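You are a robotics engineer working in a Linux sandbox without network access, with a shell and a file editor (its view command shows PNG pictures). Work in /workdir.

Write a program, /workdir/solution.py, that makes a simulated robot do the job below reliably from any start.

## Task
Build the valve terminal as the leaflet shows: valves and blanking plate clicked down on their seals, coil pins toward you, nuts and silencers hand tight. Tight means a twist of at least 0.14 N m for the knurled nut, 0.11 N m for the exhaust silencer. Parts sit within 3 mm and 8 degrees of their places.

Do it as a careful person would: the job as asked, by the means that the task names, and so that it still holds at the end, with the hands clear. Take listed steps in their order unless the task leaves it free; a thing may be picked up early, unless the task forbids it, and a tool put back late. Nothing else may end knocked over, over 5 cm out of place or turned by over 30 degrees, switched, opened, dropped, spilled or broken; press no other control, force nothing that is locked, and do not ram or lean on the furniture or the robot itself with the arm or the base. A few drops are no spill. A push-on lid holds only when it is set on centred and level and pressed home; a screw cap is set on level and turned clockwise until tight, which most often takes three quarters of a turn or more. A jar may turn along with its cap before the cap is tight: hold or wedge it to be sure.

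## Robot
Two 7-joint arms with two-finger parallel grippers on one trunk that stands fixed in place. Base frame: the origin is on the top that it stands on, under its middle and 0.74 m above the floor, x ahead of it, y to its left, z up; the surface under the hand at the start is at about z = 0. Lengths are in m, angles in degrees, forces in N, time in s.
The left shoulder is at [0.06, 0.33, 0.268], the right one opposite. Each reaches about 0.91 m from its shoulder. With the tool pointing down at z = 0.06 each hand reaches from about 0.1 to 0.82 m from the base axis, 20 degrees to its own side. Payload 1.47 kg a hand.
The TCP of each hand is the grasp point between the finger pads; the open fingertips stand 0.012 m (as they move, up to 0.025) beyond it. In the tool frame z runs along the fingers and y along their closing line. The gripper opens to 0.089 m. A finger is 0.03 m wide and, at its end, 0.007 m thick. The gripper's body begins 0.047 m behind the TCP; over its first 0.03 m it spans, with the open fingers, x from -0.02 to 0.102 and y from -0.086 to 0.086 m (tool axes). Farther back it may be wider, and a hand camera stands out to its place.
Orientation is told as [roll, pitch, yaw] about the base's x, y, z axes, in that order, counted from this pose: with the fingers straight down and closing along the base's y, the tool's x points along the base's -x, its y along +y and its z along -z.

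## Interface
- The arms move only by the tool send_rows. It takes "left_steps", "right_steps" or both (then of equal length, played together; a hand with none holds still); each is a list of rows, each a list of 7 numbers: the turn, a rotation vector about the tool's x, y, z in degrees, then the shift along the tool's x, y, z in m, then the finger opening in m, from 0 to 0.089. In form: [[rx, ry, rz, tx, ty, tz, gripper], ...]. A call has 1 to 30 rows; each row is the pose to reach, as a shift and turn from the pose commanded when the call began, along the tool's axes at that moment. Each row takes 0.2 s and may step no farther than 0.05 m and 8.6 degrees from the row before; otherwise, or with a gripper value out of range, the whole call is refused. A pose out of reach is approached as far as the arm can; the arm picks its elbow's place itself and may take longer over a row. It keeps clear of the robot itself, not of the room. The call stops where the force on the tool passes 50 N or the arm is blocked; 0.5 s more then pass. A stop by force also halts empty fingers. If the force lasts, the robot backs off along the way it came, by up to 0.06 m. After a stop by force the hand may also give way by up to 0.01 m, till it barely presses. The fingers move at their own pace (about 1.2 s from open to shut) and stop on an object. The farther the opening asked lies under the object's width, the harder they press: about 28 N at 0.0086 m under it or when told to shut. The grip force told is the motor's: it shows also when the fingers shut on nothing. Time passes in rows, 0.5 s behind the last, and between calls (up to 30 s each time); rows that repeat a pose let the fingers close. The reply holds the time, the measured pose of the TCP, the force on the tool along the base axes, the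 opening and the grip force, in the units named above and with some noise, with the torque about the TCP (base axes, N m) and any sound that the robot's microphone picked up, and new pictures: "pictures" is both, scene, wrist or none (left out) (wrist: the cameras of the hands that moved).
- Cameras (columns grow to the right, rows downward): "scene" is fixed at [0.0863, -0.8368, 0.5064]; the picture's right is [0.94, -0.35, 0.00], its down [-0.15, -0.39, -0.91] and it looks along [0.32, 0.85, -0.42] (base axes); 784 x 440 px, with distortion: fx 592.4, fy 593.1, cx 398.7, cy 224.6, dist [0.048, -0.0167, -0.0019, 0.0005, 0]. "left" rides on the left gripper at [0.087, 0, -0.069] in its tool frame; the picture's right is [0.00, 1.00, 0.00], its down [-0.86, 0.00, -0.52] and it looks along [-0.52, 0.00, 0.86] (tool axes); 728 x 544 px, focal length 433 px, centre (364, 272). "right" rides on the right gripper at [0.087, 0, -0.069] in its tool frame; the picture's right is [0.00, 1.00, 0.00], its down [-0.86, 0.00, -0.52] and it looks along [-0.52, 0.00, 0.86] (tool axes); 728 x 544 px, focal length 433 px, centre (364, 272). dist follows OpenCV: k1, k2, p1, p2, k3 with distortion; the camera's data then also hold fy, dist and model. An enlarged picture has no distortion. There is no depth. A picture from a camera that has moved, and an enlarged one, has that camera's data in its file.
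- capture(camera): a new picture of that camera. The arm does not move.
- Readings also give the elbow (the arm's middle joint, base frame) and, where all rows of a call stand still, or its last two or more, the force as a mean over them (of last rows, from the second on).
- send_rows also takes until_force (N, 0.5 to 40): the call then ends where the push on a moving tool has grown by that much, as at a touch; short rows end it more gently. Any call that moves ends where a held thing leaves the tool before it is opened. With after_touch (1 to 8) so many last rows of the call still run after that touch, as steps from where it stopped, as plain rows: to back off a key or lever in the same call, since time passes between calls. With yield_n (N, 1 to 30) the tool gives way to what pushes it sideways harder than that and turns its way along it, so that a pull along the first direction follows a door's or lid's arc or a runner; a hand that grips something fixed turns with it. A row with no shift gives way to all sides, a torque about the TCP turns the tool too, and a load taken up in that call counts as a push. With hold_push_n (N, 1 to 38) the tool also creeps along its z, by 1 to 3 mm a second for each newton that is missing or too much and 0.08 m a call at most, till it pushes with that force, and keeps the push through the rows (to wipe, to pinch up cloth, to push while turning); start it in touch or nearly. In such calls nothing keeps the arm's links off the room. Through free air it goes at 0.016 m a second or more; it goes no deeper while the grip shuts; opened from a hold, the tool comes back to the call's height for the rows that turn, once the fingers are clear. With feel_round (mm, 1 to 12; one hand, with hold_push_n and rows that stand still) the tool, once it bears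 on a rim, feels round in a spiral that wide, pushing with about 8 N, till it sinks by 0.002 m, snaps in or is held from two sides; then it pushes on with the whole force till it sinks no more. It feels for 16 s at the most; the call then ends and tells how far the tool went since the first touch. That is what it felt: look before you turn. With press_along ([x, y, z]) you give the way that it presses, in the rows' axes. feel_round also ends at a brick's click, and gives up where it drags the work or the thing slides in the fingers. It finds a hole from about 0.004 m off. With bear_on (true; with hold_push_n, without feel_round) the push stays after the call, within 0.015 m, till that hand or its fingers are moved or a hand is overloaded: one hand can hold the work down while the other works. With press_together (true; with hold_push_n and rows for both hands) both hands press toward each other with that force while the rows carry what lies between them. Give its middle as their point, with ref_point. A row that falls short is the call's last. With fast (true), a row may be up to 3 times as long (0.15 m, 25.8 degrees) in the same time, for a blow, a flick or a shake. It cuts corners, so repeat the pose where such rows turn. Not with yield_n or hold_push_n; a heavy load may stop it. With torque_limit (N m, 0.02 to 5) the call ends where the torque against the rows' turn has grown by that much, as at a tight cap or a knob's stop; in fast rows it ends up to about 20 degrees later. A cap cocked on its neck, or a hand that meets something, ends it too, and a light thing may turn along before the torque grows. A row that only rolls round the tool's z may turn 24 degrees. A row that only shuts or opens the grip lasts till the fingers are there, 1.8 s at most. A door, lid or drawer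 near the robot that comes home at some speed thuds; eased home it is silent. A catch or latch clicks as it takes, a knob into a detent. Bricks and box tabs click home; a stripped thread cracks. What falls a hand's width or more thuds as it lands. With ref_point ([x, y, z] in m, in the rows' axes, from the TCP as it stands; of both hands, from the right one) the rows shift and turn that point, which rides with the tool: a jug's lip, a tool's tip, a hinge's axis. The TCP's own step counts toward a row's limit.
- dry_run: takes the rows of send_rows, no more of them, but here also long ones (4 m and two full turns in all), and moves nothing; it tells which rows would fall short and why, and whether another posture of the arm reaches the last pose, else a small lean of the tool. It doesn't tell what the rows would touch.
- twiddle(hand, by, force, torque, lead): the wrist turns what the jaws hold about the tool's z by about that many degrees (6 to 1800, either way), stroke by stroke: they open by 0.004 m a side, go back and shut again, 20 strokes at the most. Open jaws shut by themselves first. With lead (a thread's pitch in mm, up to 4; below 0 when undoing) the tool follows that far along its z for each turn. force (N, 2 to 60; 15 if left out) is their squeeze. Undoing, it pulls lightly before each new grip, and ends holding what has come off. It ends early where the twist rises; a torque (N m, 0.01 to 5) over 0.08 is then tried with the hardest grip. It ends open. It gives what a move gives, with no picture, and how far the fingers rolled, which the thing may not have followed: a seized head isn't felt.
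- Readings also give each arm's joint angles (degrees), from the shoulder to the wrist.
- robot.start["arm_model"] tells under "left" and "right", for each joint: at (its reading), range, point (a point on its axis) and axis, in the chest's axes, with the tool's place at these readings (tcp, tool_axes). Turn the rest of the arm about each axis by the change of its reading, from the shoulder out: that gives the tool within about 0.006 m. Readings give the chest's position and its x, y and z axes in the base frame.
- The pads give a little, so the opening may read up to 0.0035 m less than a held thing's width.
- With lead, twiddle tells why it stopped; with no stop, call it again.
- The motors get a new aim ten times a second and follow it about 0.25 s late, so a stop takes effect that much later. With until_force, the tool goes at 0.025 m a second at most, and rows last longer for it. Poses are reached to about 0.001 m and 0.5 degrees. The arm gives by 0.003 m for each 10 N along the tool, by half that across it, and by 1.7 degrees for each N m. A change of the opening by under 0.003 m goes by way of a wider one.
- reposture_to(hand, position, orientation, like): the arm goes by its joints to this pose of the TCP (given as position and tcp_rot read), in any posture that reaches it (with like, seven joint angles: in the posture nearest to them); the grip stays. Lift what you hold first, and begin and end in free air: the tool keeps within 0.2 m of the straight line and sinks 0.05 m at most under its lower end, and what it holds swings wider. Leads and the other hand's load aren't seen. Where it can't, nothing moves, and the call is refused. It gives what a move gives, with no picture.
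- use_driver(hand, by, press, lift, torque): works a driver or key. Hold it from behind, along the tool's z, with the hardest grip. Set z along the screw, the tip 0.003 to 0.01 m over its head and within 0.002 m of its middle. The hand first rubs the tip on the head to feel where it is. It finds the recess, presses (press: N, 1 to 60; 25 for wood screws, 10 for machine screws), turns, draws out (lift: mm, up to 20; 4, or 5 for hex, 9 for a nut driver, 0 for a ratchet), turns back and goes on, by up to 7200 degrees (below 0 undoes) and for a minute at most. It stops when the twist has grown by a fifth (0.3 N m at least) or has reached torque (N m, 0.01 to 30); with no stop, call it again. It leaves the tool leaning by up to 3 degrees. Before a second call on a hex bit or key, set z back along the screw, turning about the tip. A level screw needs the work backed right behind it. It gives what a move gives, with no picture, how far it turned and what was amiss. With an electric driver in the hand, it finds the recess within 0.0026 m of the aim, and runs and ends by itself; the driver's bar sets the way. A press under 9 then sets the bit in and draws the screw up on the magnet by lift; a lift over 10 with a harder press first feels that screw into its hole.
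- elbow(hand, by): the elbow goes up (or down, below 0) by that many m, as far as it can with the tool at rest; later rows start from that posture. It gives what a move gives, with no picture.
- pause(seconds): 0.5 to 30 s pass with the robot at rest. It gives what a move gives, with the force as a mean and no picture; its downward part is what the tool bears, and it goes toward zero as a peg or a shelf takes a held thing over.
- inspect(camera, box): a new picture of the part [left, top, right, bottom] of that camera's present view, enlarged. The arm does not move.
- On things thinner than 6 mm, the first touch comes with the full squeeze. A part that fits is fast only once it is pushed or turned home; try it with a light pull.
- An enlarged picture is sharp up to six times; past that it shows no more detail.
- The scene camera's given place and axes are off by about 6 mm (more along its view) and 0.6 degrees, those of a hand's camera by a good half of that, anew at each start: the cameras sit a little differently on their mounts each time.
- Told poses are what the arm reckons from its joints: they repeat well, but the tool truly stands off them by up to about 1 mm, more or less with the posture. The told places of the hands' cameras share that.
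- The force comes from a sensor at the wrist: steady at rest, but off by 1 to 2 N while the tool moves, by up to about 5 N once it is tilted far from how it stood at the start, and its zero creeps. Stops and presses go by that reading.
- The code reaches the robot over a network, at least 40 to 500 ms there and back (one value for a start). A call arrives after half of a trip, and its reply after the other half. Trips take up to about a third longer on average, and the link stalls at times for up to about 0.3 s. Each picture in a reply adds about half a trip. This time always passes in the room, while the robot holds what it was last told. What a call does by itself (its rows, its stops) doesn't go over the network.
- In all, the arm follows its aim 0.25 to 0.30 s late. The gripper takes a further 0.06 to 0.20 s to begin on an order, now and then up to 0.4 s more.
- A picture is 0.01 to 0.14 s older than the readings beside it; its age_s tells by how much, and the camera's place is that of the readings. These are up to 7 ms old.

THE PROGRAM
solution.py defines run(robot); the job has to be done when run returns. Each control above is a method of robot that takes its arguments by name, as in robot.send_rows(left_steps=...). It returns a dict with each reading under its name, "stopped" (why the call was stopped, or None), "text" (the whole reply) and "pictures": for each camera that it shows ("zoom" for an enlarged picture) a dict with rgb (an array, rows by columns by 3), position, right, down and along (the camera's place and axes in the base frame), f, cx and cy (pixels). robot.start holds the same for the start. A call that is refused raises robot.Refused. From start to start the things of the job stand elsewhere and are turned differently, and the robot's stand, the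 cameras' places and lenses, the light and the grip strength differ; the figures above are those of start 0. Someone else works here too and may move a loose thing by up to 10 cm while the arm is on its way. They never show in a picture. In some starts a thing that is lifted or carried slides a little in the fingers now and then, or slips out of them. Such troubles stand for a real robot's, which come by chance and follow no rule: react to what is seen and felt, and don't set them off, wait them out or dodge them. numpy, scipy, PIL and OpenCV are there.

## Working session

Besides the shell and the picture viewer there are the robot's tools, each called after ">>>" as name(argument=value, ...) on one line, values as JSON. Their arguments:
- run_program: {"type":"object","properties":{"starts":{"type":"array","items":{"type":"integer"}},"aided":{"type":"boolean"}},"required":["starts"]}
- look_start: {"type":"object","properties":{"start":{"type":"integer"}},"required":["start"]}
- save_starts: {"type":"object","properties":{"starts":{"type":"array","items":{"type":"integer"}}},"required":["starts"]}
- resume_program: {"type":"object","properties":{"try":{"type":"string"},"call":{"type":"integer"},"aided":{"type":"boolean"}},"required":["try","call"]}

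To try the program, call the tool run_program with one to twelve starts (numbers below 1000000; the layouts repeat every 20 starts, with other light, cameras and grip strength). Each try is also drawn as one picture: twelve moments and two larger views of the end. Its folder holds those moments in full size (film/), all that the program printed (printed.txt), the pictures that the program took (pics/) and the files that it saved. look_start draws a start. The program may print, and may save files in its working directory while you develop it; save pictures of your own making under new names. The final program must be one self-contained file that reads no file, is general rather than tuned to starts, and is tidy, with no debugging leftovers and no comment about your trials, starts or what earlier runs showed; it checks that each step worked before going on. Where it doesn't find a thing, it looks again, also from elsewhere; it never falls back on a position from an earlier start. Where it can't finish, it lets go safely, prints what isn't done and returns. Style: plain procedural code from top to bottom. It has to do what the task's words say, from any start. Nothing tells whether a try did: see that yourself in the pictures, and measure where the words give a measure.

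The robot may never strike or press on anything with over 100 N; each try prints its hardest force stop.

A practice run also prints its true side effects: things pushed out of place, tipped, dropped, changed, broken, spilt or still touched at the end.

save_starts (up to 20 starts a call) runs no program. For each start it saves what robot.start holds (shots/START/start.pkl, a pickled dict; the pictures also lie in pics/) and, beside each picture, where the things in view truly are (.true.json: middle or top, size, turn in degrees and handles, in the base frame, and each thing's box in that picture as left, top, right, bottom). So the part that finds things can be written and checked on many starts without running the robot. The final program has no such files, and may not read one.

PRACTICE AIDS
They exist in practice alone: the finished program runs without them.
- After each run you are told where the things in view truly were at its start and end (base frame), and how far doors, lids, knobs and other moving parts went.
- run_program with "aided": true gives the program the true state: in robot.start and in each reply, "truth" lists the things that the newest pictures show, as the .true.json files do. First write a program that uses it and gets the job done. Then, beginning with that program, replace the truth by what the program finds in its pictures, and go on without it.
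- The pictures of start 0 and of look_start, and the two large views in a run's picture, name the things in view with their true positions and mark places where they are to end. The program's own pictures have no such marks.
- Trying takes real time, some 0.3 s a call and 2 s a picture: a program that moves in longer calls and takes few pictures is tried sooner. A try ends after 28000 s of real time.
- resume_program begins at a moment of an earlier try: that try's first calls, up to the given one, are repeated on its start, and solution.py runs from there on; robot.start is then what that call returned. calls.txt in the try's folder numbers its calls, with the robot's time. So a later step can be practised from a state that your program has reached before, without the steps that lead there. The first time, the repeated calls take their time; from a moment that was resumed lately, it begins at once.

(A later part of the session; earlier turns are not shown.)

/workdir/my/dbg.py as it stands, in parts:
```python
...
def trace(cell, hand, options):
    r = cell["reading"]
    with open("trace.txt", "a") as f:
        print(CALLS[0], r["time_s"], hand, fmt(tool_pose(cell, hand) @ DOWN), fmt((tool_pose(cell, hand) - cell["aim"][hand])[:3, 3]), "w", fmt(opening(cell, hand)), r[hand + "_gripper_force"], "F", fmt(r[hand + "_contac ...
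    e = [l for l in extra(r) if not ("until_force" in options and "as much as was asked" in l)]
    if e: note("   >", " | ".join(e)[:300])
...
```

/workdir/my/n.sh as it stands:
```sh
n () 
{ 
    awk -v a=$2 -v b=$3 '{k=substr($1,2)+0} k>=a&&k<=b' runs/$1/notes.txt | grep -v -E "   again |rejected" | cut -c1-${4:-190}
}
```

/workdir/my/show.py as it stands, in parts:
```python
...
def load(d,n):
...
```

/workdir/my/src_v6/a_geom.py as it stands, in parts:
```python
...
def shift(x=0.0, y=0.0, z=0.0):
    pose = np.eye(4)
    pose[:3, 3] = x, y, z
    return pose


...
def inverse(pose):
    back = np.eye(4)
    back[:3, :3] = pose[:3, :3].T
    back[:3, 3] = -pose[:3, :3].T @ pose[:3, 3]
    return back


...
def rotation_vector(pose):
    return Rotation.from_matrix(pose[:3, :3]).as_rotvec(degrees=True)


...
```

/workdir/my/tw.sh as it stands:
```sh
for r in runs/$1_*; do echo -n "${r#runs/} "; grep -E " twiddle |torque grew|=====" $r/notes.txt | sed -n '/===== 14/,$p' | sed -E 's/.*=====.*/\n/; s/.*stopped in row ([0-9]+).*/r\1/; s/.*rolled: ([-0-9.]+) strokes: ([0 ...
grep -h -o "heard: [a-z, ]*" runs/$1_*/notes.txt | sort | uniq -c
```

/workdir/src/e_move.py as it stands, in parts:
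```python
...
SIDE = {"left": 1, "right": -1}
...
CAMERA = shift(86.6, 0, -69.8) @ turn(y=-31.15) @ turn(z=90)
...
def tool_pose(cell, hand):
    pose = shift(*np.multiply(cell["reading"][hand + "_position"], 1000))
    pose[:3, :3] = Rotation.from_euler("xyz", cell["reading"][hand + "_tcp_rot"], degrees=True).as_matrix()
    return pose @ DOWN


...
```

```bash
cd /workdir && awk '$1>=259 && $1<=345' runs/031_start81/trace.txt | cut -c1-250; . my/n.sh; n 031_start81 300 420 200 | grep -v "held\|marks"; python3 my/show.py p 031_start81 259 265 275 277 286 300
```

```text
260 490.0 left <294.8 64.4 249.9 y15> [-0.42 0.84 -0.10] w 88.8 0.0 F [0.00 -0.10 0.30] J [24, -25, 21, 136, 10, 68, -125] {'fast': True} []
262 493.4 left <336.6 52.8 249.5 y135> [-0.43 0.50 -0.50] w 88.8 0.0 F [-0.10 -0.10 0.10] J [-2, -22, 42, 129, 15, 68, -13] {'fast': True} []
264 496.8 left <325.6 94.4 250.1 y-105> [-0.27 0.26 0.10] w 88.8 0.1 F [0.00 -0.20 0.20] J [-24, -42, 52, 134, 33, 78, 87] {'fast': True} []
267 502.8 left <271.9 -113.1 104.1 y48> [-0.39 0.57 -0.18] w 38.4 0.1 F [-0.10 0.10 0.20] J [5, 29, 64, 120, -34, 51, -43] {'fast': True} []
269 507.1 left <272.0 -114.3 33.2 y49> [0.05 0.30 -0.16] w 37.9 0.1 F [-0.40 -0.20 0.30] J [13, 36, 53, 121, -43, 44, -37] {'until_force': 7} []
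270 508.9 left <272.0 -114.6 33.6 y49> [0.05 0.00 0.24] w 28.1 25.6 F [-0.30 -0.30 0.40] J [13, 36, 53, 121, -43, 44, -37] {} []
272 512.7 left <272.1 -114.1 44.9 y49> [0.15 0.50 -0.46] w 28.1 25.9 F [-0.20 -0.10 -0.50] J [12, 35, 55, 121, -41, 45, -38] {'until_force': 20.4} []
273 514.3 left <272.0 -113.2 104.2 y48> [-0.29 0.47 -0.08] w 28.1 26.0 F [-0.20 -0.10 -0.40] J [6, 28, 63, 120, -33, 51, -44] {} []
274 517.9 left <347.9 143.0 153.8 y-177> [-0.09 0.28 -0.08] w 28.1 26.2 F [-0.20 -0.10 -0.70] J [-25, -33, 56, 148, 33, 57, 10] {'fast': True} []
276 519.9 left <349.9 142.1 139.6 y-177> [0.03 0.13 -0.24] w 28.1 25.9 F [-0.30 -0.10 -0.60] J [-26, -31, 58, 148, 32, 54, 10] {} []
278 527.1 left <351.0 142.7 101.4 y-177> [1.1 0.73 5.8] w 28.1 26.2 F [2.3 -0.40 0.20] J [-30, -25, 65, 151, 33, 45, 11] {'until_force': 5} ["stopped in row 30 (left hand): the force on the tool changed by as much as was asked; the commanded pose now
279 544.5 left <352.0 144.1 99.3 y-178> [1.0 1.4 -2.1] w 28.1 25.6 F [-1.6 -0.20 10.6] J [-29, -23, 63, 151, 31, 44, 11] {'hold_push_n': 8, 'feel_round': 3} ['the left tool went since the first touch: [0.0009, 0.0022, 0.0]']
280 545.5 left <352.0 144.0 99.3 y-178> [0.00 -0.10 0.00] w 28.1 26.3 F [-1.8 -0.10 10.3] J [-29, -23, 63, 151, 31, 44, 11] {} []
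281 548.9 left <351.4 144.7 107.3 y-178 l1> [-0.60 0.60 -4.0] w 28.1 25.6 F [0.60 -0.90 -0.70] J [-28, -24, 61, 151, 31, 46, 10] {'until_force': 14.3} []
282 551.7 left <347.0 143.6 149.9 y-177> [-1.0 0.94 -4.0] w 28.1 25.8 F [-0.10 -0.20 -0.30] J [-25, -32, 56, 148, 31, 57, 11] {'fast': True} []
283 552.7 left <348.4 142.2 153.5 y-177> [0.37 -0.46 -0.43] w 28.1 25.8 F [0.00 -0.10 -0.50] J [-24, -32, 55, 147, 32, 57, 11] {} []
285 554.6 left <350.1 143.4 140.7 y-177> [0.74 -0.12 0.03] w 28.1 25.9 F [0.10 -0.20 -0.20] J [-25, -30, 57, 148, 32, 54, 11] {} []
287 556.1 left <350.1 143.4 140.5 y-177> [1.0 -0.00 0.10] w 28.1 25.5 F [-0.10 -0.30 -0.30] J [-25, -30, 57, 148, 32, 54, 11] {} []
289 563.3 left <350.8 143.3 100.3 y-177> [1.7 -0.10 4.8] w 28.1 26.1 F [4.0 -0.60 -1.5] J [-28, -24, 63, 151, 31, 44, 12] {'until_force': 5} ["stopped in row 29 (left hand): the force on the tool changed by as much as was asked; the commanded pose no
290 572.5 left <352.6 144.2 99.2 y-178> [1.8 0.90 -1.1] w 28.1 25.9 F [-0.30 -1.3 1.6] J [-28, -22, 62, 151, 30, 43, 12] {'hold_push_n': 8, 'feel_round': 3} ['the left tool went since the first touch: [0.0014, 0.001, 0.0002]', 'stopped in row 3 (left
291 573.5 left <352.8 144.3 99.2 y-177> [0.20 0.10 0.00] w 28.1 25.7 F [-0.60 -1.3 0.80] J [-28, -22, 62, 151, 30, 43, 12] {} []
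292 576.9 left <353.4 144.0 110.7 y-177> [0.80 -0.20 -0.50] w 28.1 26.0 F [-0.60 -0.50 -0.50] J [-27, -24, 60, 150, 30, 46, 12] {'until_force': 4.8} []
293 579.7 left <348.5 142.7 153.9 y-177> [0.46 -0.02 -0.08] w 28.1 26.0 F [0.20 -0.10 -0.40] J [-24, -32, 55, 147, 31, 57, 11] {'fast': True} []
295 581.7 left <350.2 143.2 139.8 y-177> [0.47 0.45 -0.41] w 28.1 26.0 F [0.10 -0.10 -0.20] J [-24, -30, 56, 148, 31, 53, 12] {} []
297 583.2 left <350.2 143.2 140.0 y-177> [0.21 0.67 -0.33] w 28.1 26.1 F [0.20 -0.20 -0.30] J [-24, -30, 56, 148, 31, 53, 12] {} []
299 584.7 left <350.9 142.0 139.8 y-177> [0.64 -0.29 -0.62] w 28.1 25.4 F [0.00 -0.20 -0.20] J [-25, -30, 57, 148, 31, 53, 12] {} []
301 586.2 left <351.0 143.1 140.7 y-177> [0.82 0.47 0.00] w 28.1 25.7 F [0.10 -0.30 -0.60] J [-25, -30, 56, 148, 31, 53, 12] {} []
303 593.7 left <351.1 142.3 99.3 y-177> [0.92 -0.33 2.3] w 28.1 25.3 F [0.90 0.00 0.90] J [-28, -23, 63, 151, 30, 43, 14] {'until_force': 5} ["stopped in row 30 (left hand): the force on the tool changed by as much as was asked; the commanded pose no
304 611.1 left <350.8 143.8 99.2 y180 l1> [-0.30 1.5 -0.10] w 28.1 25.5 F [0.20 -5.6 8.9] J [-25, -22, 61, 152, 28, 42, 12] {'hold_push_n': 8, 'feel_round': 3} ['the left tool went since the first touch: [-0.0003, 0.0017, 0.0002]']
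305 612.1 left <350.8 143.7 99.2 y180 l1> [0.00 -0.10 0.00] w 28.1 25.7 F [0.20 -5.9 9.0] J [-25, -22, 61, 152, 28, 42, 12] {} []
306 615.5 left <348.3 144.9 104.1 y-179 l1> [-2.5 1.1 -7.1] w 28.1 25.6 F [3.5 -5.9 -8.7] J [-24, -24, 60, 152, 29, 43, 12] {'until_force': 13.0} []
307 619.3 left <436.7 150.5 80.3 y-149 l2> [-2.8 5.7 -5.0] w 28.1 25.6 F [-0.10 -0.10 -0.30] J [-84, -14, 110, 138, 18, 38, 43] {'fast': True} ['heard: pop']
308 620.3 left <439.3 145.0 85.3 y-150 l1> [-0.18 0.18 0.05] w 28.1 25.6 F [-0.10 0.00 -0.50] J [-83, -13, 110, 138, 18, 38, 43] {} []
309 625.0 left <439.0 144.6 34.7 y-150 l1> [-0.48 -0.22 9.4] w 28.1 25.9 F [0.20 -0.20 0.90] J [-95, -22, 124, 138, 33, 33, 32] {'until_force': 4} ["stopped in row 20 (left hand): the force on the tool changed by as much as was asked; the commanded p
310 626.8 left <439.0 144.7 34.6 y-150 l1> [0.00 0.10 -0.10] w 34.3 0.1 F [0.00 0.10 0.20] J [-95, -22, 124, 138, 33, 33, 32] {} []
311 628.2 left <439.0 145.3 54.4 y-150 l1> [0.35 0.86 -0.30] w 34.3 0.1 F [0.10 0.00 0.00] J [-90, -19, 118, 138, 28, 35, 35] {} []
312 629.6 left <438.3 143.8 99.6 y-150 l1> [0.44 -0.28 -0.09] w 34.3 0.1 F [0.10 -0.10 0.30] J [-75, -11, 102, 138, 15, 40, 45] {} []
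313 631.8 left <437.0 169.2 239.7 y-86> [0.80 0.18 -0.30] w 88.8 0.0 F [0.10 -0.10 0.10] J [-51, -31, 63, 126, 29, 71, 93] {'fast': True} []
315 635.2 left <460.8 132.5 239.6 y154> [0.51 -0.54 -0.40] w 88.8 0.1 F [0.30 0.20 0.00] J [-33, -8, 56, 120, 8, 65, -6] {'fast': True} []
317 638.6 left <417.7 130.3 239.8 y34> [0.61 0.13 -0.20] w 88.8 0.0 F [0.20 0.10 0.10] J [-12, -15, 38, 128, 10, 65, -126] {'fast': True} []
319 644.5 left <416.0 128.8 169.9 y34> [0.46 -0.35 -0.10] w 88.8 0.0 F [0.20 -0.10 0.40] J [-12, -10, 40, 135, 8, 52, -123] {'fast': True} []
321 647.9 left <459.5 131.7 169.8 y153> [0.74 -0.15 -0.20] w 88.8 0.0 F [0.10 -0.20 0.10] J [-22, -1, 48, 128, 1, 53, -1] {'fast': True} []
323 651.3 left <435.4 167.8 169.4 y-86> [0.59 -0.13 -0.60] w 88.8 0.0 F [0.10 -0.20 0.30] J [-34, -13, 56, 135, 14, 53, 106] {'fast': True} []
326 658.4 left <436.6 143.5 104.2 y-150> [0.26 -0.11 -0.08] w 38.4 0.1 F [0.00 -0.10 0.00] J [-29, 3, 55, 137, -4, 41, 59] {'fast': True} []
328 662.7 left <439.7 144.7 32.9 y-151> [0.83 0.24 -0.22] w 38.4 0.1 F [0.10 -0.10 0.00] J [-22, 19, 46, 138, -26, 32, 74] {'until_force': 7} []
329 664.9 left <439.5 144.7 32.8 y-151> [0.63 0.24 -0.32] w 28.1 25.6 F [0.40 -0.50 0.40] J [-22, 19, 46, 138, -26, 32, 74] {} []
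331 668.7 left <439.3 144.6 45.1 y-151> [0.43 0.14 -0.02] w 28.1 26.1 F [0.10 -0.10 -0.50] J [-24, 16, 48, 138, -23, 33, 72] {'until_force': 20.4} []
332 670.3 left <437.1 143.6 104.4 y-150> [0.76 -0.01 0.12] w 28.1 26.0 F [0.30 -0.20 -0.50] J [-31, 3, 57, 137, -4, 41, 59] {} []
333 672.5 left <349.3 142.6 152.7 y-178> [0.67 -0.11 -0.35] w 28.1 25.2 F [0.30 -0.20 -0.50] J [-15, -27, 47, 148, 24, 53, 16] {'fast': True} []
335 674.5 left <350.0 143.3 139.3 y-178> [0.40 0.34 0.03] w 28.1 25.9 F [-0.20 0.00 1.3] J [-16, -25, 48, 149, 24, 50, 17] {} []
337 676.0 left <350.9 143.1 139.4 y-178> [0.66 0.30 0.26] w 28.1 25.6 F [-0.10 0.00 0.60] J [-16, -25, 49, 149, 24, 50, 17] {} []
339 677.9 left <351.1 142.9 139.4 y-178> [0.86 0.10 45.1] w 28.1 25.3 F [0.20 -0.10 0.30] J [-16, -25, 49, 149, 24, 50, 17] {'until_force': 5} ["stopped in row 3 (left hand): the force on the tool changed by as much as was asked; the commanded pose n
340 695.3 left <353.7 142.6 139.6 y-177> [2.6 -0.30 0.20] w 28.1 26.3 F [-2.1 0.50 7.5] J [-15, -23, 47, 148, 22, 50, 18] {'hold_push_n': 8, 'feel_round': 3} ['the left tool went since the first touch: [0.0019, 0.0004, 0.0003]']
341 696.3 left <353.7 142.6 139.6 y-177> [0.00 0.00 0.00] w 28.1 26.1 F [-2.3 0.40 7.3] J [-15, -23, 47, 148, 22, 50, 18] {} []
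342 699.7 left <353.7 142.8 148.0 y-178> [0.00 0.20 -3.6] w 28.1 26.2 F [0.00 0.00 -0.70] J [-14, -24, 46, 148, 22, 52, 17] {'until_force': 11.3} []
343 701.1 left <348.5 143.2 149.9 y-178> [-0.18 0.46 -3.2] w 28.1 25.4 F [0.30 -0.10 -0.50] J [-13, -26, 46, 148, 23, 52, 17] {'fast': True} []
344 702.1 left <347.9 142.0 152.7 y-178> [-0.78 -0.74 -0.44] w 28.1 25.8 F [0.20 0.10 -0.50] J [-13, -27, 46, 148, 23, 53, 18] {} []
#300 off [0.15 -0.56 41.5] [0.09 0.20 -0.03]
#302 off [0.61 0.21 42.4] [0.08 0.25 0.15]
#303 lowered [2.6 -0.35 3.2] [0.90 0.00 0.90]
#304    > the left tool went since the first touch: [-0.0003, 0.0017, 0.0002]
#304 felt [2.6 1.1 3.1]
#307    > heard: pop
#309 set aside <439.0 144.6 34.7 y-150 l1>
#318 found coil black 0.69 <436.4 143.0 -0.0 y29> True
#324 examined coil [436.4 143.0 20.0] 0.68 <436.3 143.6 0.0 y30> 
#325 plan left direct 0.83 w 28 <436.3 143.6 0.0 y30> <436.3 143.6 31.0 y-150> <348.5 142.0 95.4 y-178> <348.5 142.0 64.4 y2> 0
#327 close look True True [0.94 0.21 0.00] 0.62 
#334 off [-0.97 -0.25 55.8] [-0.04 -0.10 -0.01]
#336 off [-1.1 0.27 42.2] [0.01 -0.01 -0.01]
#338 off [-0.00 0.30 42.2] [0.01 0.04 -0.02]
#339 lowered [2.0 0.15 44.3] [0.20 -0.10 0.30]
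#340    > the left tool went since the first touch: [0.0019, 0.0004, 0.0003]
#340 felt [4.6 -0.20 44.5]
#345 off [-2.4 -0.34 55.4] [0.34 -0.37 -0.07]
#347 off [0.24 0.23 42.4] [0.37 -0.27 -0.09]
#348 lowered [2.3 0.16 44.0] [0.00 -0.20 0.40]
#349    > the left tool went since the first touch: [0.0016, -0.0015, 0.0001]
#349 felt [4.2 -1.8 44.3]
#354 off [-2.2 -0.82 55.5] [-0.34 0.00 0.36]
#356 off [-0.59 0.21 42.1] [-0.31 0.11 0.48]
#358 off [0.04 0.26 41.7] [-0.33 0.18 0.49]
#359 lowered [2.4 0.00 44.0] [0.00 -0.10 0.60]
#360    > the left tool went since the first touch: [-0.0011, -0.0008, -0.0001]
#360 felt [1.4 -1.1 43.8]
#365 set aside <440.3 145.0 32.9 y-147>
#374 found coil black 0.69 <437.4 143.6 0.0 y33> True
#380 examined coil [437.4 143.6 20.0] 0.69 <437.4 143.9 0.0 y32> 
#381 plan left direct 0.84 w 28 <437.4 143.9 0.0 y32> <437.4 143.9 31.0 y-148> <348.5 142.0 95.4 y-178> <348.5 142.0 64.4 y2> 0
#383 close look True True [0.86 0.31 0.00] 0.22 
#390 off [-2.4 0.29 55.4] [-0.16 0.08 0.06]
#392 off [-0.11 0.27 42.3] [-0.11 0.16 0.01]
#393 lowered [2.0 -0.28 43.6] [0.20 0.00 0.60]
#394    > the left tool went since the first touch: [-0.0008, -0.0003, -0.0002]
#394 felt [2.0 -0.97 43.2]
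#399 off [-2.0 2.6 56.4] [-0.20 -0.20 0.29]
#401 off [-0.81 0.19 41.8] [-0.21 -0.14 0.31]
#403 off [-0.91 0.20 41.5] [-0.20 -0.05 0.39]
#405 off [0.33 0.03 42.5] [-0.18 0.01 0.47]
#406 lowered [1.9 0.07 43.4] [0.10 0.10 0.80]
#407    > the left tool went since the first touch: [0.0004, 0.0022, -0.0001]
#407 felt [2.9 2.1 42.9]
#412 off [-2.9 1.5 55.6] [-0.13 0.05 -0.25]
#414 off [-0.13 0.06 42.3] [-0.11 0.16 -0.23]
#415 lowered [2.2 -0.23 43.2] [-0.10 0.20 0.90]
#416    > the left tool went since the first touch: [0.0004, 0.0027, -0.0002]
#416 felt [3.0 2.1 42.9]
```

View /workdir/my/t.png

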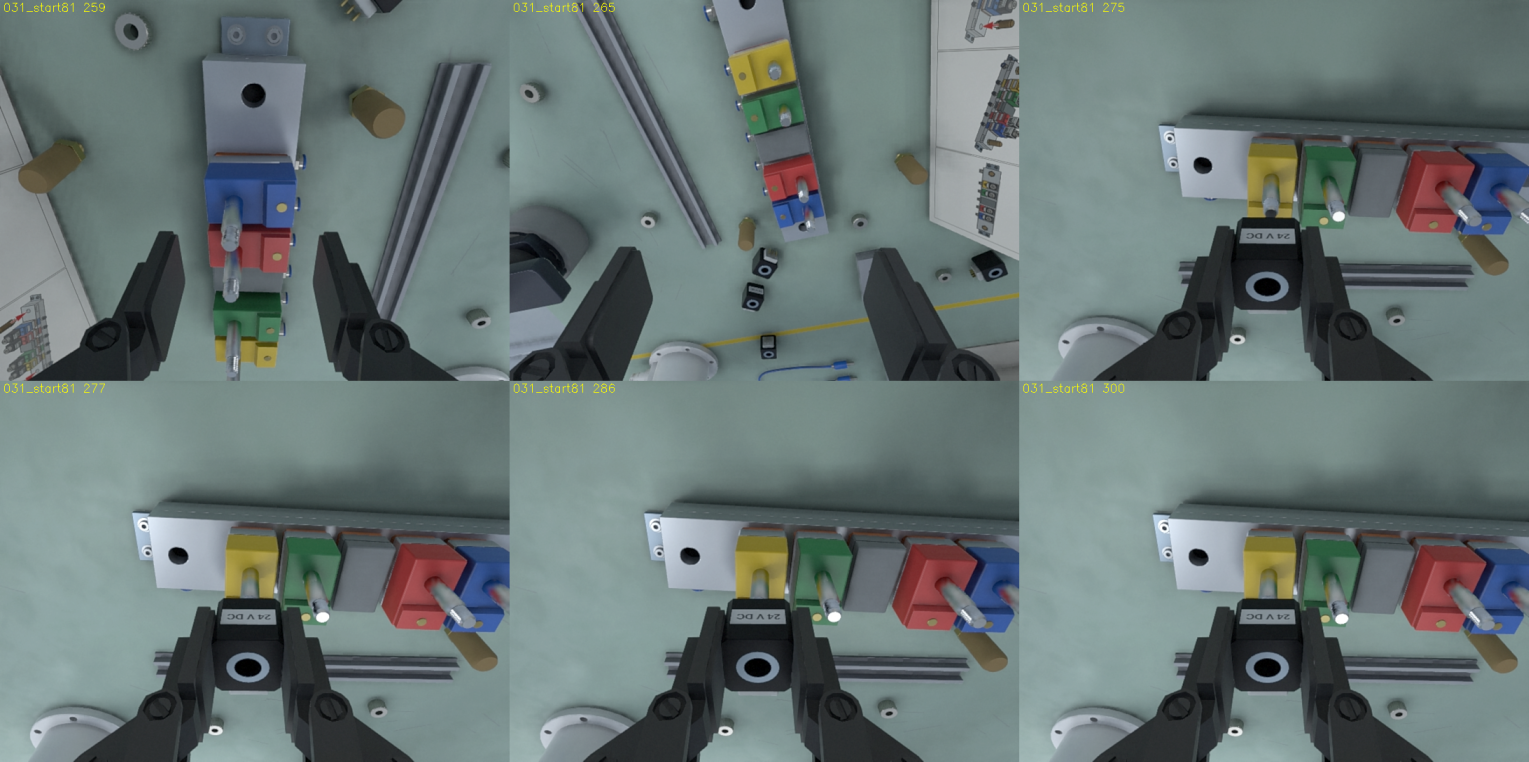

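```bash
cd /workdir && cat > my/t21.py <<'EOF'
import pickle,glob,re,sys,os
import numpy as np
for d in sorted(sum([glob.glob(f'runs/{a}_*') for a in sys.argv[1:]],[])):
    T={}
    for l in open(d+'/trace.txt'):
        m=re.match(r'(\d+) \S+ (\w+) <(\S+) (\S+) (\S+) ',l)
        if m: T[int(m[1])]=(m[2],np.array(m.groups()[2:],float))
    out={'left':[],'right':[]}
    for f in sorted(glob.glob(d+'/v*.pkl'))[:140:2]:
        n=int(os.path.basename(f)[1:-4]);v=pickle.load(open(f,'rb'))
        if n-1 in T and T[n-1][0]==v['hand']:
            out[v['hand']].append(v['tool'][:3,:3].T@(v['tool'][:3,3]-T[n-1][1]))
    N=open(d+'/notes.txt').read()
    print(d,*[f"{h} {np.round(np.mean(o,0),1)} sd {np.round(np.std(o,0),1)}" for h,o in out.items()],re.findall(r'mount (\w+ \[.*?\])',N))
EOF
python3 my/t21.py 028 029 031; sed -n 1,60p src/d_scene.py | grep -n "def fit_mount" -A32
```

```text
runs/028_start60 left [ 0.4  0.2 -0.2] sd [0.6 0.3 0.2] right [-0.1 -0.2  0. ] sd [0.5 0.5 0.2] ['left [0.14 -3.1 -4.7]', 'right [-1.8 -2.3 -5.0]']
runs/028_start62 left [ 0.1 -0.2  0. ] sd [0.3 0.4 0.2] right [0.2 0.3 0.2] sd [0.3 0.3 0.2] ['left [-0.34 2.1 1.1]', 'right [-2.8 0.82 -0.68]']
runs/028_start64 left [ 0.1 -0.1 -0.1] sd [0.4 0.3 0.2] right [0.4 0.4 0.1] sd [0.3 0.3 0.2] ['left [-2.3 -4.6 2.8]', 'right [-3.9 -0.43 1.4]']
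runs/028_start65 left [ 0.  -0.2 -0.2] sd [0.7 0.4 0.2] right [ 0.3  0.1 -0. ] sd [0.5 0.6 0.2] ['left [-0.54 -2.2 5.3]', 'right [-1.3 -5.6 7.9]']
runs/028_start66 left [-0.   0.1  0. ] sd [0.4 0.4 0.2] right [ 0.4 -0.2  0.2] sd [0.5 0.4 0.2] ['left [2.9 -0.02 -2.8]', 'right [-1.3 1.0 1.9]']
runs/028_start67 left [-0.   0.2 -0.1] sd [0.5 0.4 0.2] right [ 0.5 -0.3  0.4] sd [0.5 0.4 0.2] ['left [-6.0 -1.4 1.6]', 'right [0.32 4.0 3.8]']
runs/028_start69 left [ 0.2  0.3 -0. ] sd [0.5 0.3 0.2] right [-0.1 -0.   0.1] sd [0.3 0.5 0.2] ['left [1.6 -3.3 -3.9]', 'right [-0.48 3.7 -5.3]']
runs/028_start72 left [ 0.2  0.2 -0.1] sd [0.7 0.4 0.2] right [ 0.1 -0.2 -0.1] sd [0.6 0.6 0.3] ['left [2.2 2.7 -1.7]', 'right [3.0 -4.8 5.1]']
runs/029_start59 left [ 0.2 -0.1  0.1] sd [0.6 0.5 0.2] right [0.5 0.1 0.1] sd [0.5 0.5 0.2] ['left [-6.5 4.2 7.6]', 'right [-1.4 -1.8 -2.4]']
runs/029_start63 left [ 0.2  0.1 -0.1] sd [0.6 0.5 0.1] right [-0.3  0.1 -0. ] sd [0.6 0.5 0.2] ['left [0.82 0.15 9.5]', 'right [1.3 -1.4 -0.69]']
runs/029_start68 left [ 0.4  0.3 -0.3] sd [0.6 0.6 0.3] right [-0.3  0.3 -0.1] sd [0.4 0.5 0.2] ['left [-0.03 -2.8 5.8]', 'right [1.4 -3.6 -3.9]']
runs/029_start70 left [-0.1 -0.2 -0. ] sd [0.4 0.3 0.3] right [0.3 0.1 0.1] sd [0.5 0.4 0.2] ['left [2.0 2.4 -0.61]', 'right [1.4 2.8 0.28]']
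runs/029_start71 left [ 0.1  0.2 -0.1] sd [0.5 0.4 0.3] right [ 0.  -0.1 -0.2] sd [0.4 0.4 0.3] ['left [-2.4 1.1 2.7]', 'right [-2.5 0.22 1.9]']
runs/029_start73 left [-0.2 -0.1 -0.1] sd [0.4 0.4 0.1] right [0.3 0.  0. ] sd [0.4 0.5 0.2] ['left [2.9 1.7 -3.8]', 'right [-1.8 1.0 -1.6]']
runs/029_start76 left [ 0.3 -0.4 -0.2] sd [0.5 0.6 0.2] right [-0.1  0.2 -0. ] sd [0.6 0.5 0.2] ['left [-0.53 -1.1 4.4]', 'right [3.7 -4.1 0.30]']
runs/029_start77 left [-0.2  0.  -0.2] sd [0.5 0.6 0.2] right [-0.3 -0.  -0. ] sd [0.4 0.5 0.2] ['left [1.7 -0.55 2.0]', 'right [1.5 -1.1 5.1]']
runs/031_start81 left [-1.6 -0.1  2.1] sd [0.5 0.3 0.2] right [ 0.2 -0.4  0. ] sd [0.6 0.4 0.2] ['left [4.0 -3.2 -10.2]', 'right [1.6 -0.16 1.0]']
runs/031_start83 left [ 0.1  0.1 -0.1] sd [0.7 0.5 0.2] right [-0.3 -0.1 -0. ] sd [0.6 0.5 0.2] ['left [-0.40 -1.5 -3.4]', 'right [0.83 2.5 5.8]']
runs/031_start86 left [0.  0.1 0.1] sd [0.3 0.3 0.2] right [ 0.2 -0.3  0. ] sd [0.3 0.3 0.2] ['left [2.4 -0.29 3.2]', 'right [-0.51 2.4 2.6]']
runs/031_start88 left [ 0.   0.1 -0.1] sd [0.5 0.3 0.1] right [-0.2 -0.2  0.1] sd [0.4 0.4 0.2] ['left [-1.1 -1.4 -5.5]', 'right [-1.5 -1.9 -0.07]']
runs/031_start91 left [0.2 0.  0. ] sd [0.4 0.6 0.2] right [0.1 0.  0.2] sd [0.5 0.5 0.3] ['left [3.2 -0.51 -7.1]', 'right [0.91 2.2 -3.5]']
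runs/031_start93 left [-0.1 -0.2  0.2] sd [0.4 0.3 0.2] right [0.1 0.1 0.1] sd [0.5 0.5 0.2] ['left [0.21 2.8 -8.3]', 'right [-0.91 1.2 -2.5]']
runs/031_start94 left [-0.  -0.1 -0.1] sd [0.4 0.3 0.2] right [0.4 0.1 0. ] sd [0.4 0.4 0.2] ['left [2.7 -1.9 -3.7]', 'right [-0.72 2.0 -0.60]']
runs/031_start98 left [ 0. -0.  0.] sd [0.5 0.3 0.2] right [0.4 0.2 0.2] sd [0.3 0.4 0.2] ['left [-0.97 -0.19 0.66]', 'right [-1.2 -2.0 -4.0]']
28:def fit_mount(views, manifold):
29-    """How the camera truly sits, against its told place, and the manifold's pose, from several views."""
30-    ports = np.array([(x, y, DECK) for _, x, y in PORTS] + [(x, y, DECK) for x in (-28, 28) for y in (-90, 0, 90)])
31-    seen = []
32-    for view in views:
33-        _, pose = sweep([view], SHAPES["manifold"], manifold, lattice(15, 1), 1.0)
34-        pose, share = refine([view], SHAPES["manifold"], pose, np.array([10, 10, 5, 1, 1, 5.0]), (3, 2, 1, 0.8))
35-        pixels = project(view, apply(pose, ports))
36-        if share > 0.55:
37-            seen.append((view, ports[in_picture(view, pixels)], pixels[in_picture(view, pixels)]))
38-    if len(seen) < 3:
39-        return None
40-
41-    def unpack(x):
42-        return shift(*x[:3]) @ turn(*x[3:6]), manifold @ shift(*x[6:8]) @ turn(z=x[8])
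43-
44-    def misses(x):
45-        mount, pose = unpack(x)
46-        gaps = [(project(dict(view, pose=view["told"] @ mount), apply(pose, points)) - pixels).ravel()
47-                for view, points, pixels in seen]
48-        return np.concatenate(gaps + [x[:3] / 10, x[3:6]])
49-
50-    return unpack(least_squares(misses, np.zeros(9), loss="soft_l1", f_scale=0.5).x)
51-
52-
53-HUES = {"green": (-160, -128, 0.3), "yellow": (-90, -73, 0.6), "brown": (-73, -50, 0.28),
54-        "orange": (-50, -18, 0.42), "red": (-15, 10, 0.4), "blue": (100, 145, 0.35)}
55-
56-
57-def tints(view):
58-    """Log brightness and the log ratios of red and of blue to green."""
59-    red, green, blue = cv2.split(np.log(cv2.GaussianBlur(view["rgb"].astype(np.float32), (0, 0), 1.2) + 8))
60-    return cv2.merge([(red + green + blue) / 3, red - green, blue - green])
```

>>> save_starts(starts=[81,91,93,63,59,65,88])

```text
shots/81: start.pkl, pics/000_scene.true.json, pics/000_right.true.json, pics/000_left.true.json
shots/91: start.pkl, pics/000_scene.true.json, pics/000_right.true.json, pics/000_left.true.json
shots/93: start.pkl, pics/000_scene.true.json, pics/000_right.true.json, pics/000_left.true.json
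shots/63: start.pkl, pics/000_scene.true.json, pics/000_right.true.json, pics/000_left.true.json
shots/59: start.pkl, pics/000_scene.true.json, pics/000_right.true.json, pics/000_left.true.json
shots/65: start.pkl, pics/000_scene.true.json, pics/000_right.true.json, pics/000_left.true.json
shots/88: start.pkl, pics/000_scene.true.json, pics/000_right.true.json, pics/000_left.true.json
```

```bash
cd /workdir && cat > my/t22.py <<'EOF'
exec(open('/workdir/my/off.py').read())
for f in sorted(glob.glob('shots/*/start.pkl')):
    s=pickle.load(open(f,'rb'));o=[]
    for h in SIDE:
        p=s['pictures'][h]
        told=shift(*np.multiply(p['position'],1000));told[:3,:3]=Rotation.from_matrix(np.transpose([p[a] for a in ('right','down','along')])).as_matrix()
        e=inverse(tool_pose({'reading':s},h)@CAMERA)@told
        o+=[h,np.round(e[:3,3],2),np.round(rotation_vector(e),2)]
    print(f,*o)
print(s.keys(), p.keys())
EOF
python3 my/t22.py
```

```text
shots/0/start.pkl left [ 0.55 -0.24 -0.38] [ 0.03 -0.04  0.17] right [ 0.5  -0.05  0.03] [-0.03 -0.04  0.08]
shots/1/start.pkl left [ 0.55  0.41 -0.05] [ 0.11 -0.    0.09] right [0.55 0.24 0.38] [ 0.13 -0.05  0.07]
shots/10/start.pkl left [ 0.85 -0.12 -0.19] [-0.01 -0.01  0.05] right [0.8  0.34 0.21] [ 0.02  0.04 -0.02]
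shots/11/start.pkl left [0.7  0.68 0.41] [-0.07 -0.02  0.11] right [-0.02  0.58  0.47] [-0.08 -0.    0.09]
shots/12/start.pkl left [-0.55  0.34  1.37] [ 0.03 -0.11  0.04] right [-0.47 -0.46 -0.45] [-0.01 -0.08  0.04]
shots/13/start.pkl left [-1.05 -0.69 -0.41] [-0.   0.  -0.1] right [-0.9  -0.6  -0.36] [-0.05  0.   -0.1 ]
shots/14/start.pkl left [-0.1   0.53  1.84] [0.02 0.02 0.06] right [-0.6   0.42  0.31] [0.02 0.06 0.03]
shots/15/start.pkl left [ 0.65  0.14 -0.03] [-0.01  0.01  0.04] right [0.63 0.21 0.24] [-0.03  0.01 -0.03]
shots/16/start.pkl left [ 0.47  0.03 -0.39] [-0.04  0.01 -0.09] right [0.3  0.06 0.44] [-0.06  0.01 -0.06]
shots/17/start.pkl left [-0.4  -0.1  -0.41] [ 0.04  0.14 -0.07] right [ 0.3  -0.24 -0.38] [ 0.05  0.2  -0.04]
shots/18/start.pkl left [ 0.5   0.48 -0.41] [ 0.02 -0.02 -0.02] right [0.35 0.75 0.16] [ 0.07 -0.03  0.02]
shots/19/start.pkl left [ 0.18 -0.4  -0.53] [-0.05  0.    0.02] right [ 0.35 -0.29 -0.35] [-0.04  0.   -0.09]
shots/2/start.pkl left [-0.4   0.36 -0.02] [-0.02 -0.07  0.  ] right [-0.4  -0.02  0.22] [-0.03 -0.06 -0.01]
shots/3/start.pkl left [-0.29  0.71  0.02] [ 0.09 -0.02  0.02] right [-0.9   0.29  0.29] [ 0.12 -0.08 -0.06]
shots/4/start.pkl left [-0.45 -0.65 -0.28] [-0.03  0.09  0.02] right [-0.38 -0.58 -0.  ] [-0.05  0.09 -0.06]
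shots/5/start.pkl left [-0.25 -0.73 -0.38] [-0.13 -0.16  0.18] right [ 0.1  -0.77  0.12] [-0.07 -0.12  0.07]
shots/59/start.pkl left [ 0.8  -0.53 -0.09] [0.04 0.03 0.02] right [0.6  0.09 0.05] [-0.    0.09  0.06]
shots/6/start.pkl left [ 0.55 -0.04 -0.09] [ 0.04  0.01 -0.06] right [0.32 0.1  0.41] [ 0.02 -0.01  0.06]
shots/63/start.pkl left [-0.35  0.55 -0.14] [-0.04 -0.03  0.07] right [-1.    0.17  0.1 ] [-0.02 -0.    0.  ]
shots/65/start.pkl left [ 0.6  -0.15 -0.33] [ 0.09  0.03 -0.06] right [ 0.65  0.19 -0.12] [-0.    0.05  0.01]
shots/7/start.pkl left [0.45 0.16 0.16] [-0.08  0.06  0.01] right [0.2  0.08 0.1 ] [-0.01  0.05  0.05]
shots/8/start.pkl left [0.06 0.35 0.5 ] [ 0.08  0.06 -0.06] right [-0.65  0.38  0.29] [ 0.04  0.14 -0.01]
shots/81/start.pkl left [ 0.35 -0.81  2.31] [-0.01 -0.06 -0.04] right [ 0.2  -0.74 -0.33] [-0.02 -0.03  0.01]
shots/88/start.pkl left [-0.5  -0.07 -0.27] [ 0.01 -0.06  0.13] right [-0.7  -0.81 -0.02] [ 0.01 -0.01  0.11]
shots/9/start.pkl left [-0.58  0.27 -0.02] [0.05 0.09 0.1 ] right [-0.35 -0.36  0.02] [0.04 0.04 0.09]
shots/91/start.pkl left [-0.2   0.36 -0.02] [-0.09  0.02 -0.03] right [-0.65  0.09 -0.06] [-0.1  -0.01 -0.02]
shots/93/start.pkl left [0.5  0.05 0.5 ] [-0.04 -0.02 -0.03] right [0.5  0.05 0.5 ] [-0.09 -0.11  0.04]
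dict_keys(['stopped', 'text', 'time_s', 'left_position', 'left_tcp_rot', 'left_contact_force', 'left_moment', 'left_gripper_width', 'left_gripper_force', 'left_joint angles', 'left_elbow', 'right_position', 'right_tcp_rot', 'right_contact_force', 'right_moment', 'right_gripper_width', 'right_gripper_force', 'right_joint angles', 'right_elbow', 'chest position', 'chest axes', 'pictures', 'arm_model']) dict_keys(['position', 'right', 'down', 'along', 'f', 'cx', 'cy', 'age_s', 'rgb'])
```

```bash
cd /workdir && grep -o -H "^#[0-9]* .*heard: [a-z, ]*" runs/0[123]*/notes.txt | sed 's/ .*heard:/ /' | grep -v "snap\|thud" | head -20; python3 my/sum.py 031_start91 031_start88 031_start93 031_start83 031_start86 031_start94 031_start98 | cut -c1-200; sh my/tw.sh 031; grep -h "passed 50\|force on the tool pass\|blocked" runs/031_start91/notes.txt | cut -c1-250
```

```text
runs/015_start40/notes.txt:#644  pop
runs/020_start40/notes.txt:#0  pop
runs/025_start58/notes.txt:#0  pop
runs/026_start58/notes.txt:#0  pop
runs/026_start58/notes.txt:#0  pop
runs/027_start66/notes.txt:#1230  pop
runs/027_start66/notes.txt:#1817  pop
runs/031_start81/notes.txt:#307  pop
runs/031_start91
  #164 6:valve t281 | P D FORCE#194
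runs/031_start88
  #30 0:seal t44 | D SLIP#39 ex.00/.74 P D
  #185 6:valve t303 | P D
  #348 13:coil t556 | D SLIP#357 ex.59 P*3 SLIP#400 ex.59 P*2 dry P D SLIP#480 ex.70 D
  #687 17:nut t1297 | P D
  #796 19:silencer t1559 | P D
runs/031_start93
  #279 12:coil t461 | P lost-coi lost-nut ex.70/.70 ex.58/.60 D
runs/031_start83
  #208 9:valve t349 | P D
runs/031_start86
  #186 7:valve t273 | P D
  #291 11:coil t444 | R aside ex.72 D
runs/031_start94
  #107 4:seal t195 | P D
  #142 5:blank t247 | P D
  #181 6:valve t309 | P D
  #435 15:nut t784 | P D
  #620 18:silencer t1207 | P D
runs/031_start98
  #372 15:nut t651 | P ex.66/.66 P ex.67/.67 P D
031_start81 LAST   
031_start83  | r10 T21,2! | r10 T10,2! | r10 T21,2! | r10 T2,2! | r10 T2,2! | r9 T10,2! LAST 0.66 1.4 3.9
031_start86  | r10 T1,2! | r8 T46,2! | r10 T10,2! | r10 T1,2! | r10 T10,2! | r10 T1,2! LAST 0.69 1.8 3.5
031_start88  | r10 T30,2! | r9 T11,2! | r10 T20,2! | r10 T10,2! | r9 T10,2! | r9 T11,2! LAST 0.67 would fall
031_start91  | r10 T41,2! | r10 T2,2! | r10 T20,2! | r10 T21,2! | r10 T1,2! | r9 T1,2! LAST 0.51 1.7 3.7
031_start93  | r10 T27,2! | r10 T10,2! | r10 T21,2! | r10 T31,2! | r9 T1,2! | r9 T11,2! LAST 0.61 2.4 3.8
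031_start94  | r10 T10,2! | r10 T20,2! | r10 T30,2! | r10 T10,2! | r10 T1,2! | r10 T10,2! LAST 0.66 1.0 5.2
031_start98  | r10 T1,2! | r10 T17,2! | r10 T31,2! | r10 T2,2! | r10 T2,2! | r10 T11,2! LAST 0.46 2.4 5.9
      1 heard: pop
     12 heard: snap
     28 heard: snap 
      1 heard: thud 
#194    > the left tool went since the first touch: [0.0, -0.0003, -0.0095] | heard: snap | stopped in row 3 (left hand): the force on the tool passed its limit at 50 N (the readings are from after the stop); the commanded pose is now the measured on
```

```bash
cd /workdir && python3 my/show.py p 031_start81 314 316 318 334; grep -h "last " runs/02[4789]_*/notes.txt runs/031_*/notes.txt | awk '$3!="seal"{k=$3; n[k]++; if(!(k in s)||$4<s[k])s[k]=$4; if($5>o[k])o[k]=$5; if($6>a[k])a[k]=$6} END{for(k in n) print k,n[k],s[k],o[k],a[k]}'
```

```text
left 322 hand would fall
nut 120 0.46 2.4 5.0
right 86 hand would fall
blank 30 0.55 1.9 2.8
silencer 60 0.56 2.4 0.61
coil 120 0.49 2.0 7.3
valve 120 0.50 1.8 3.2
```

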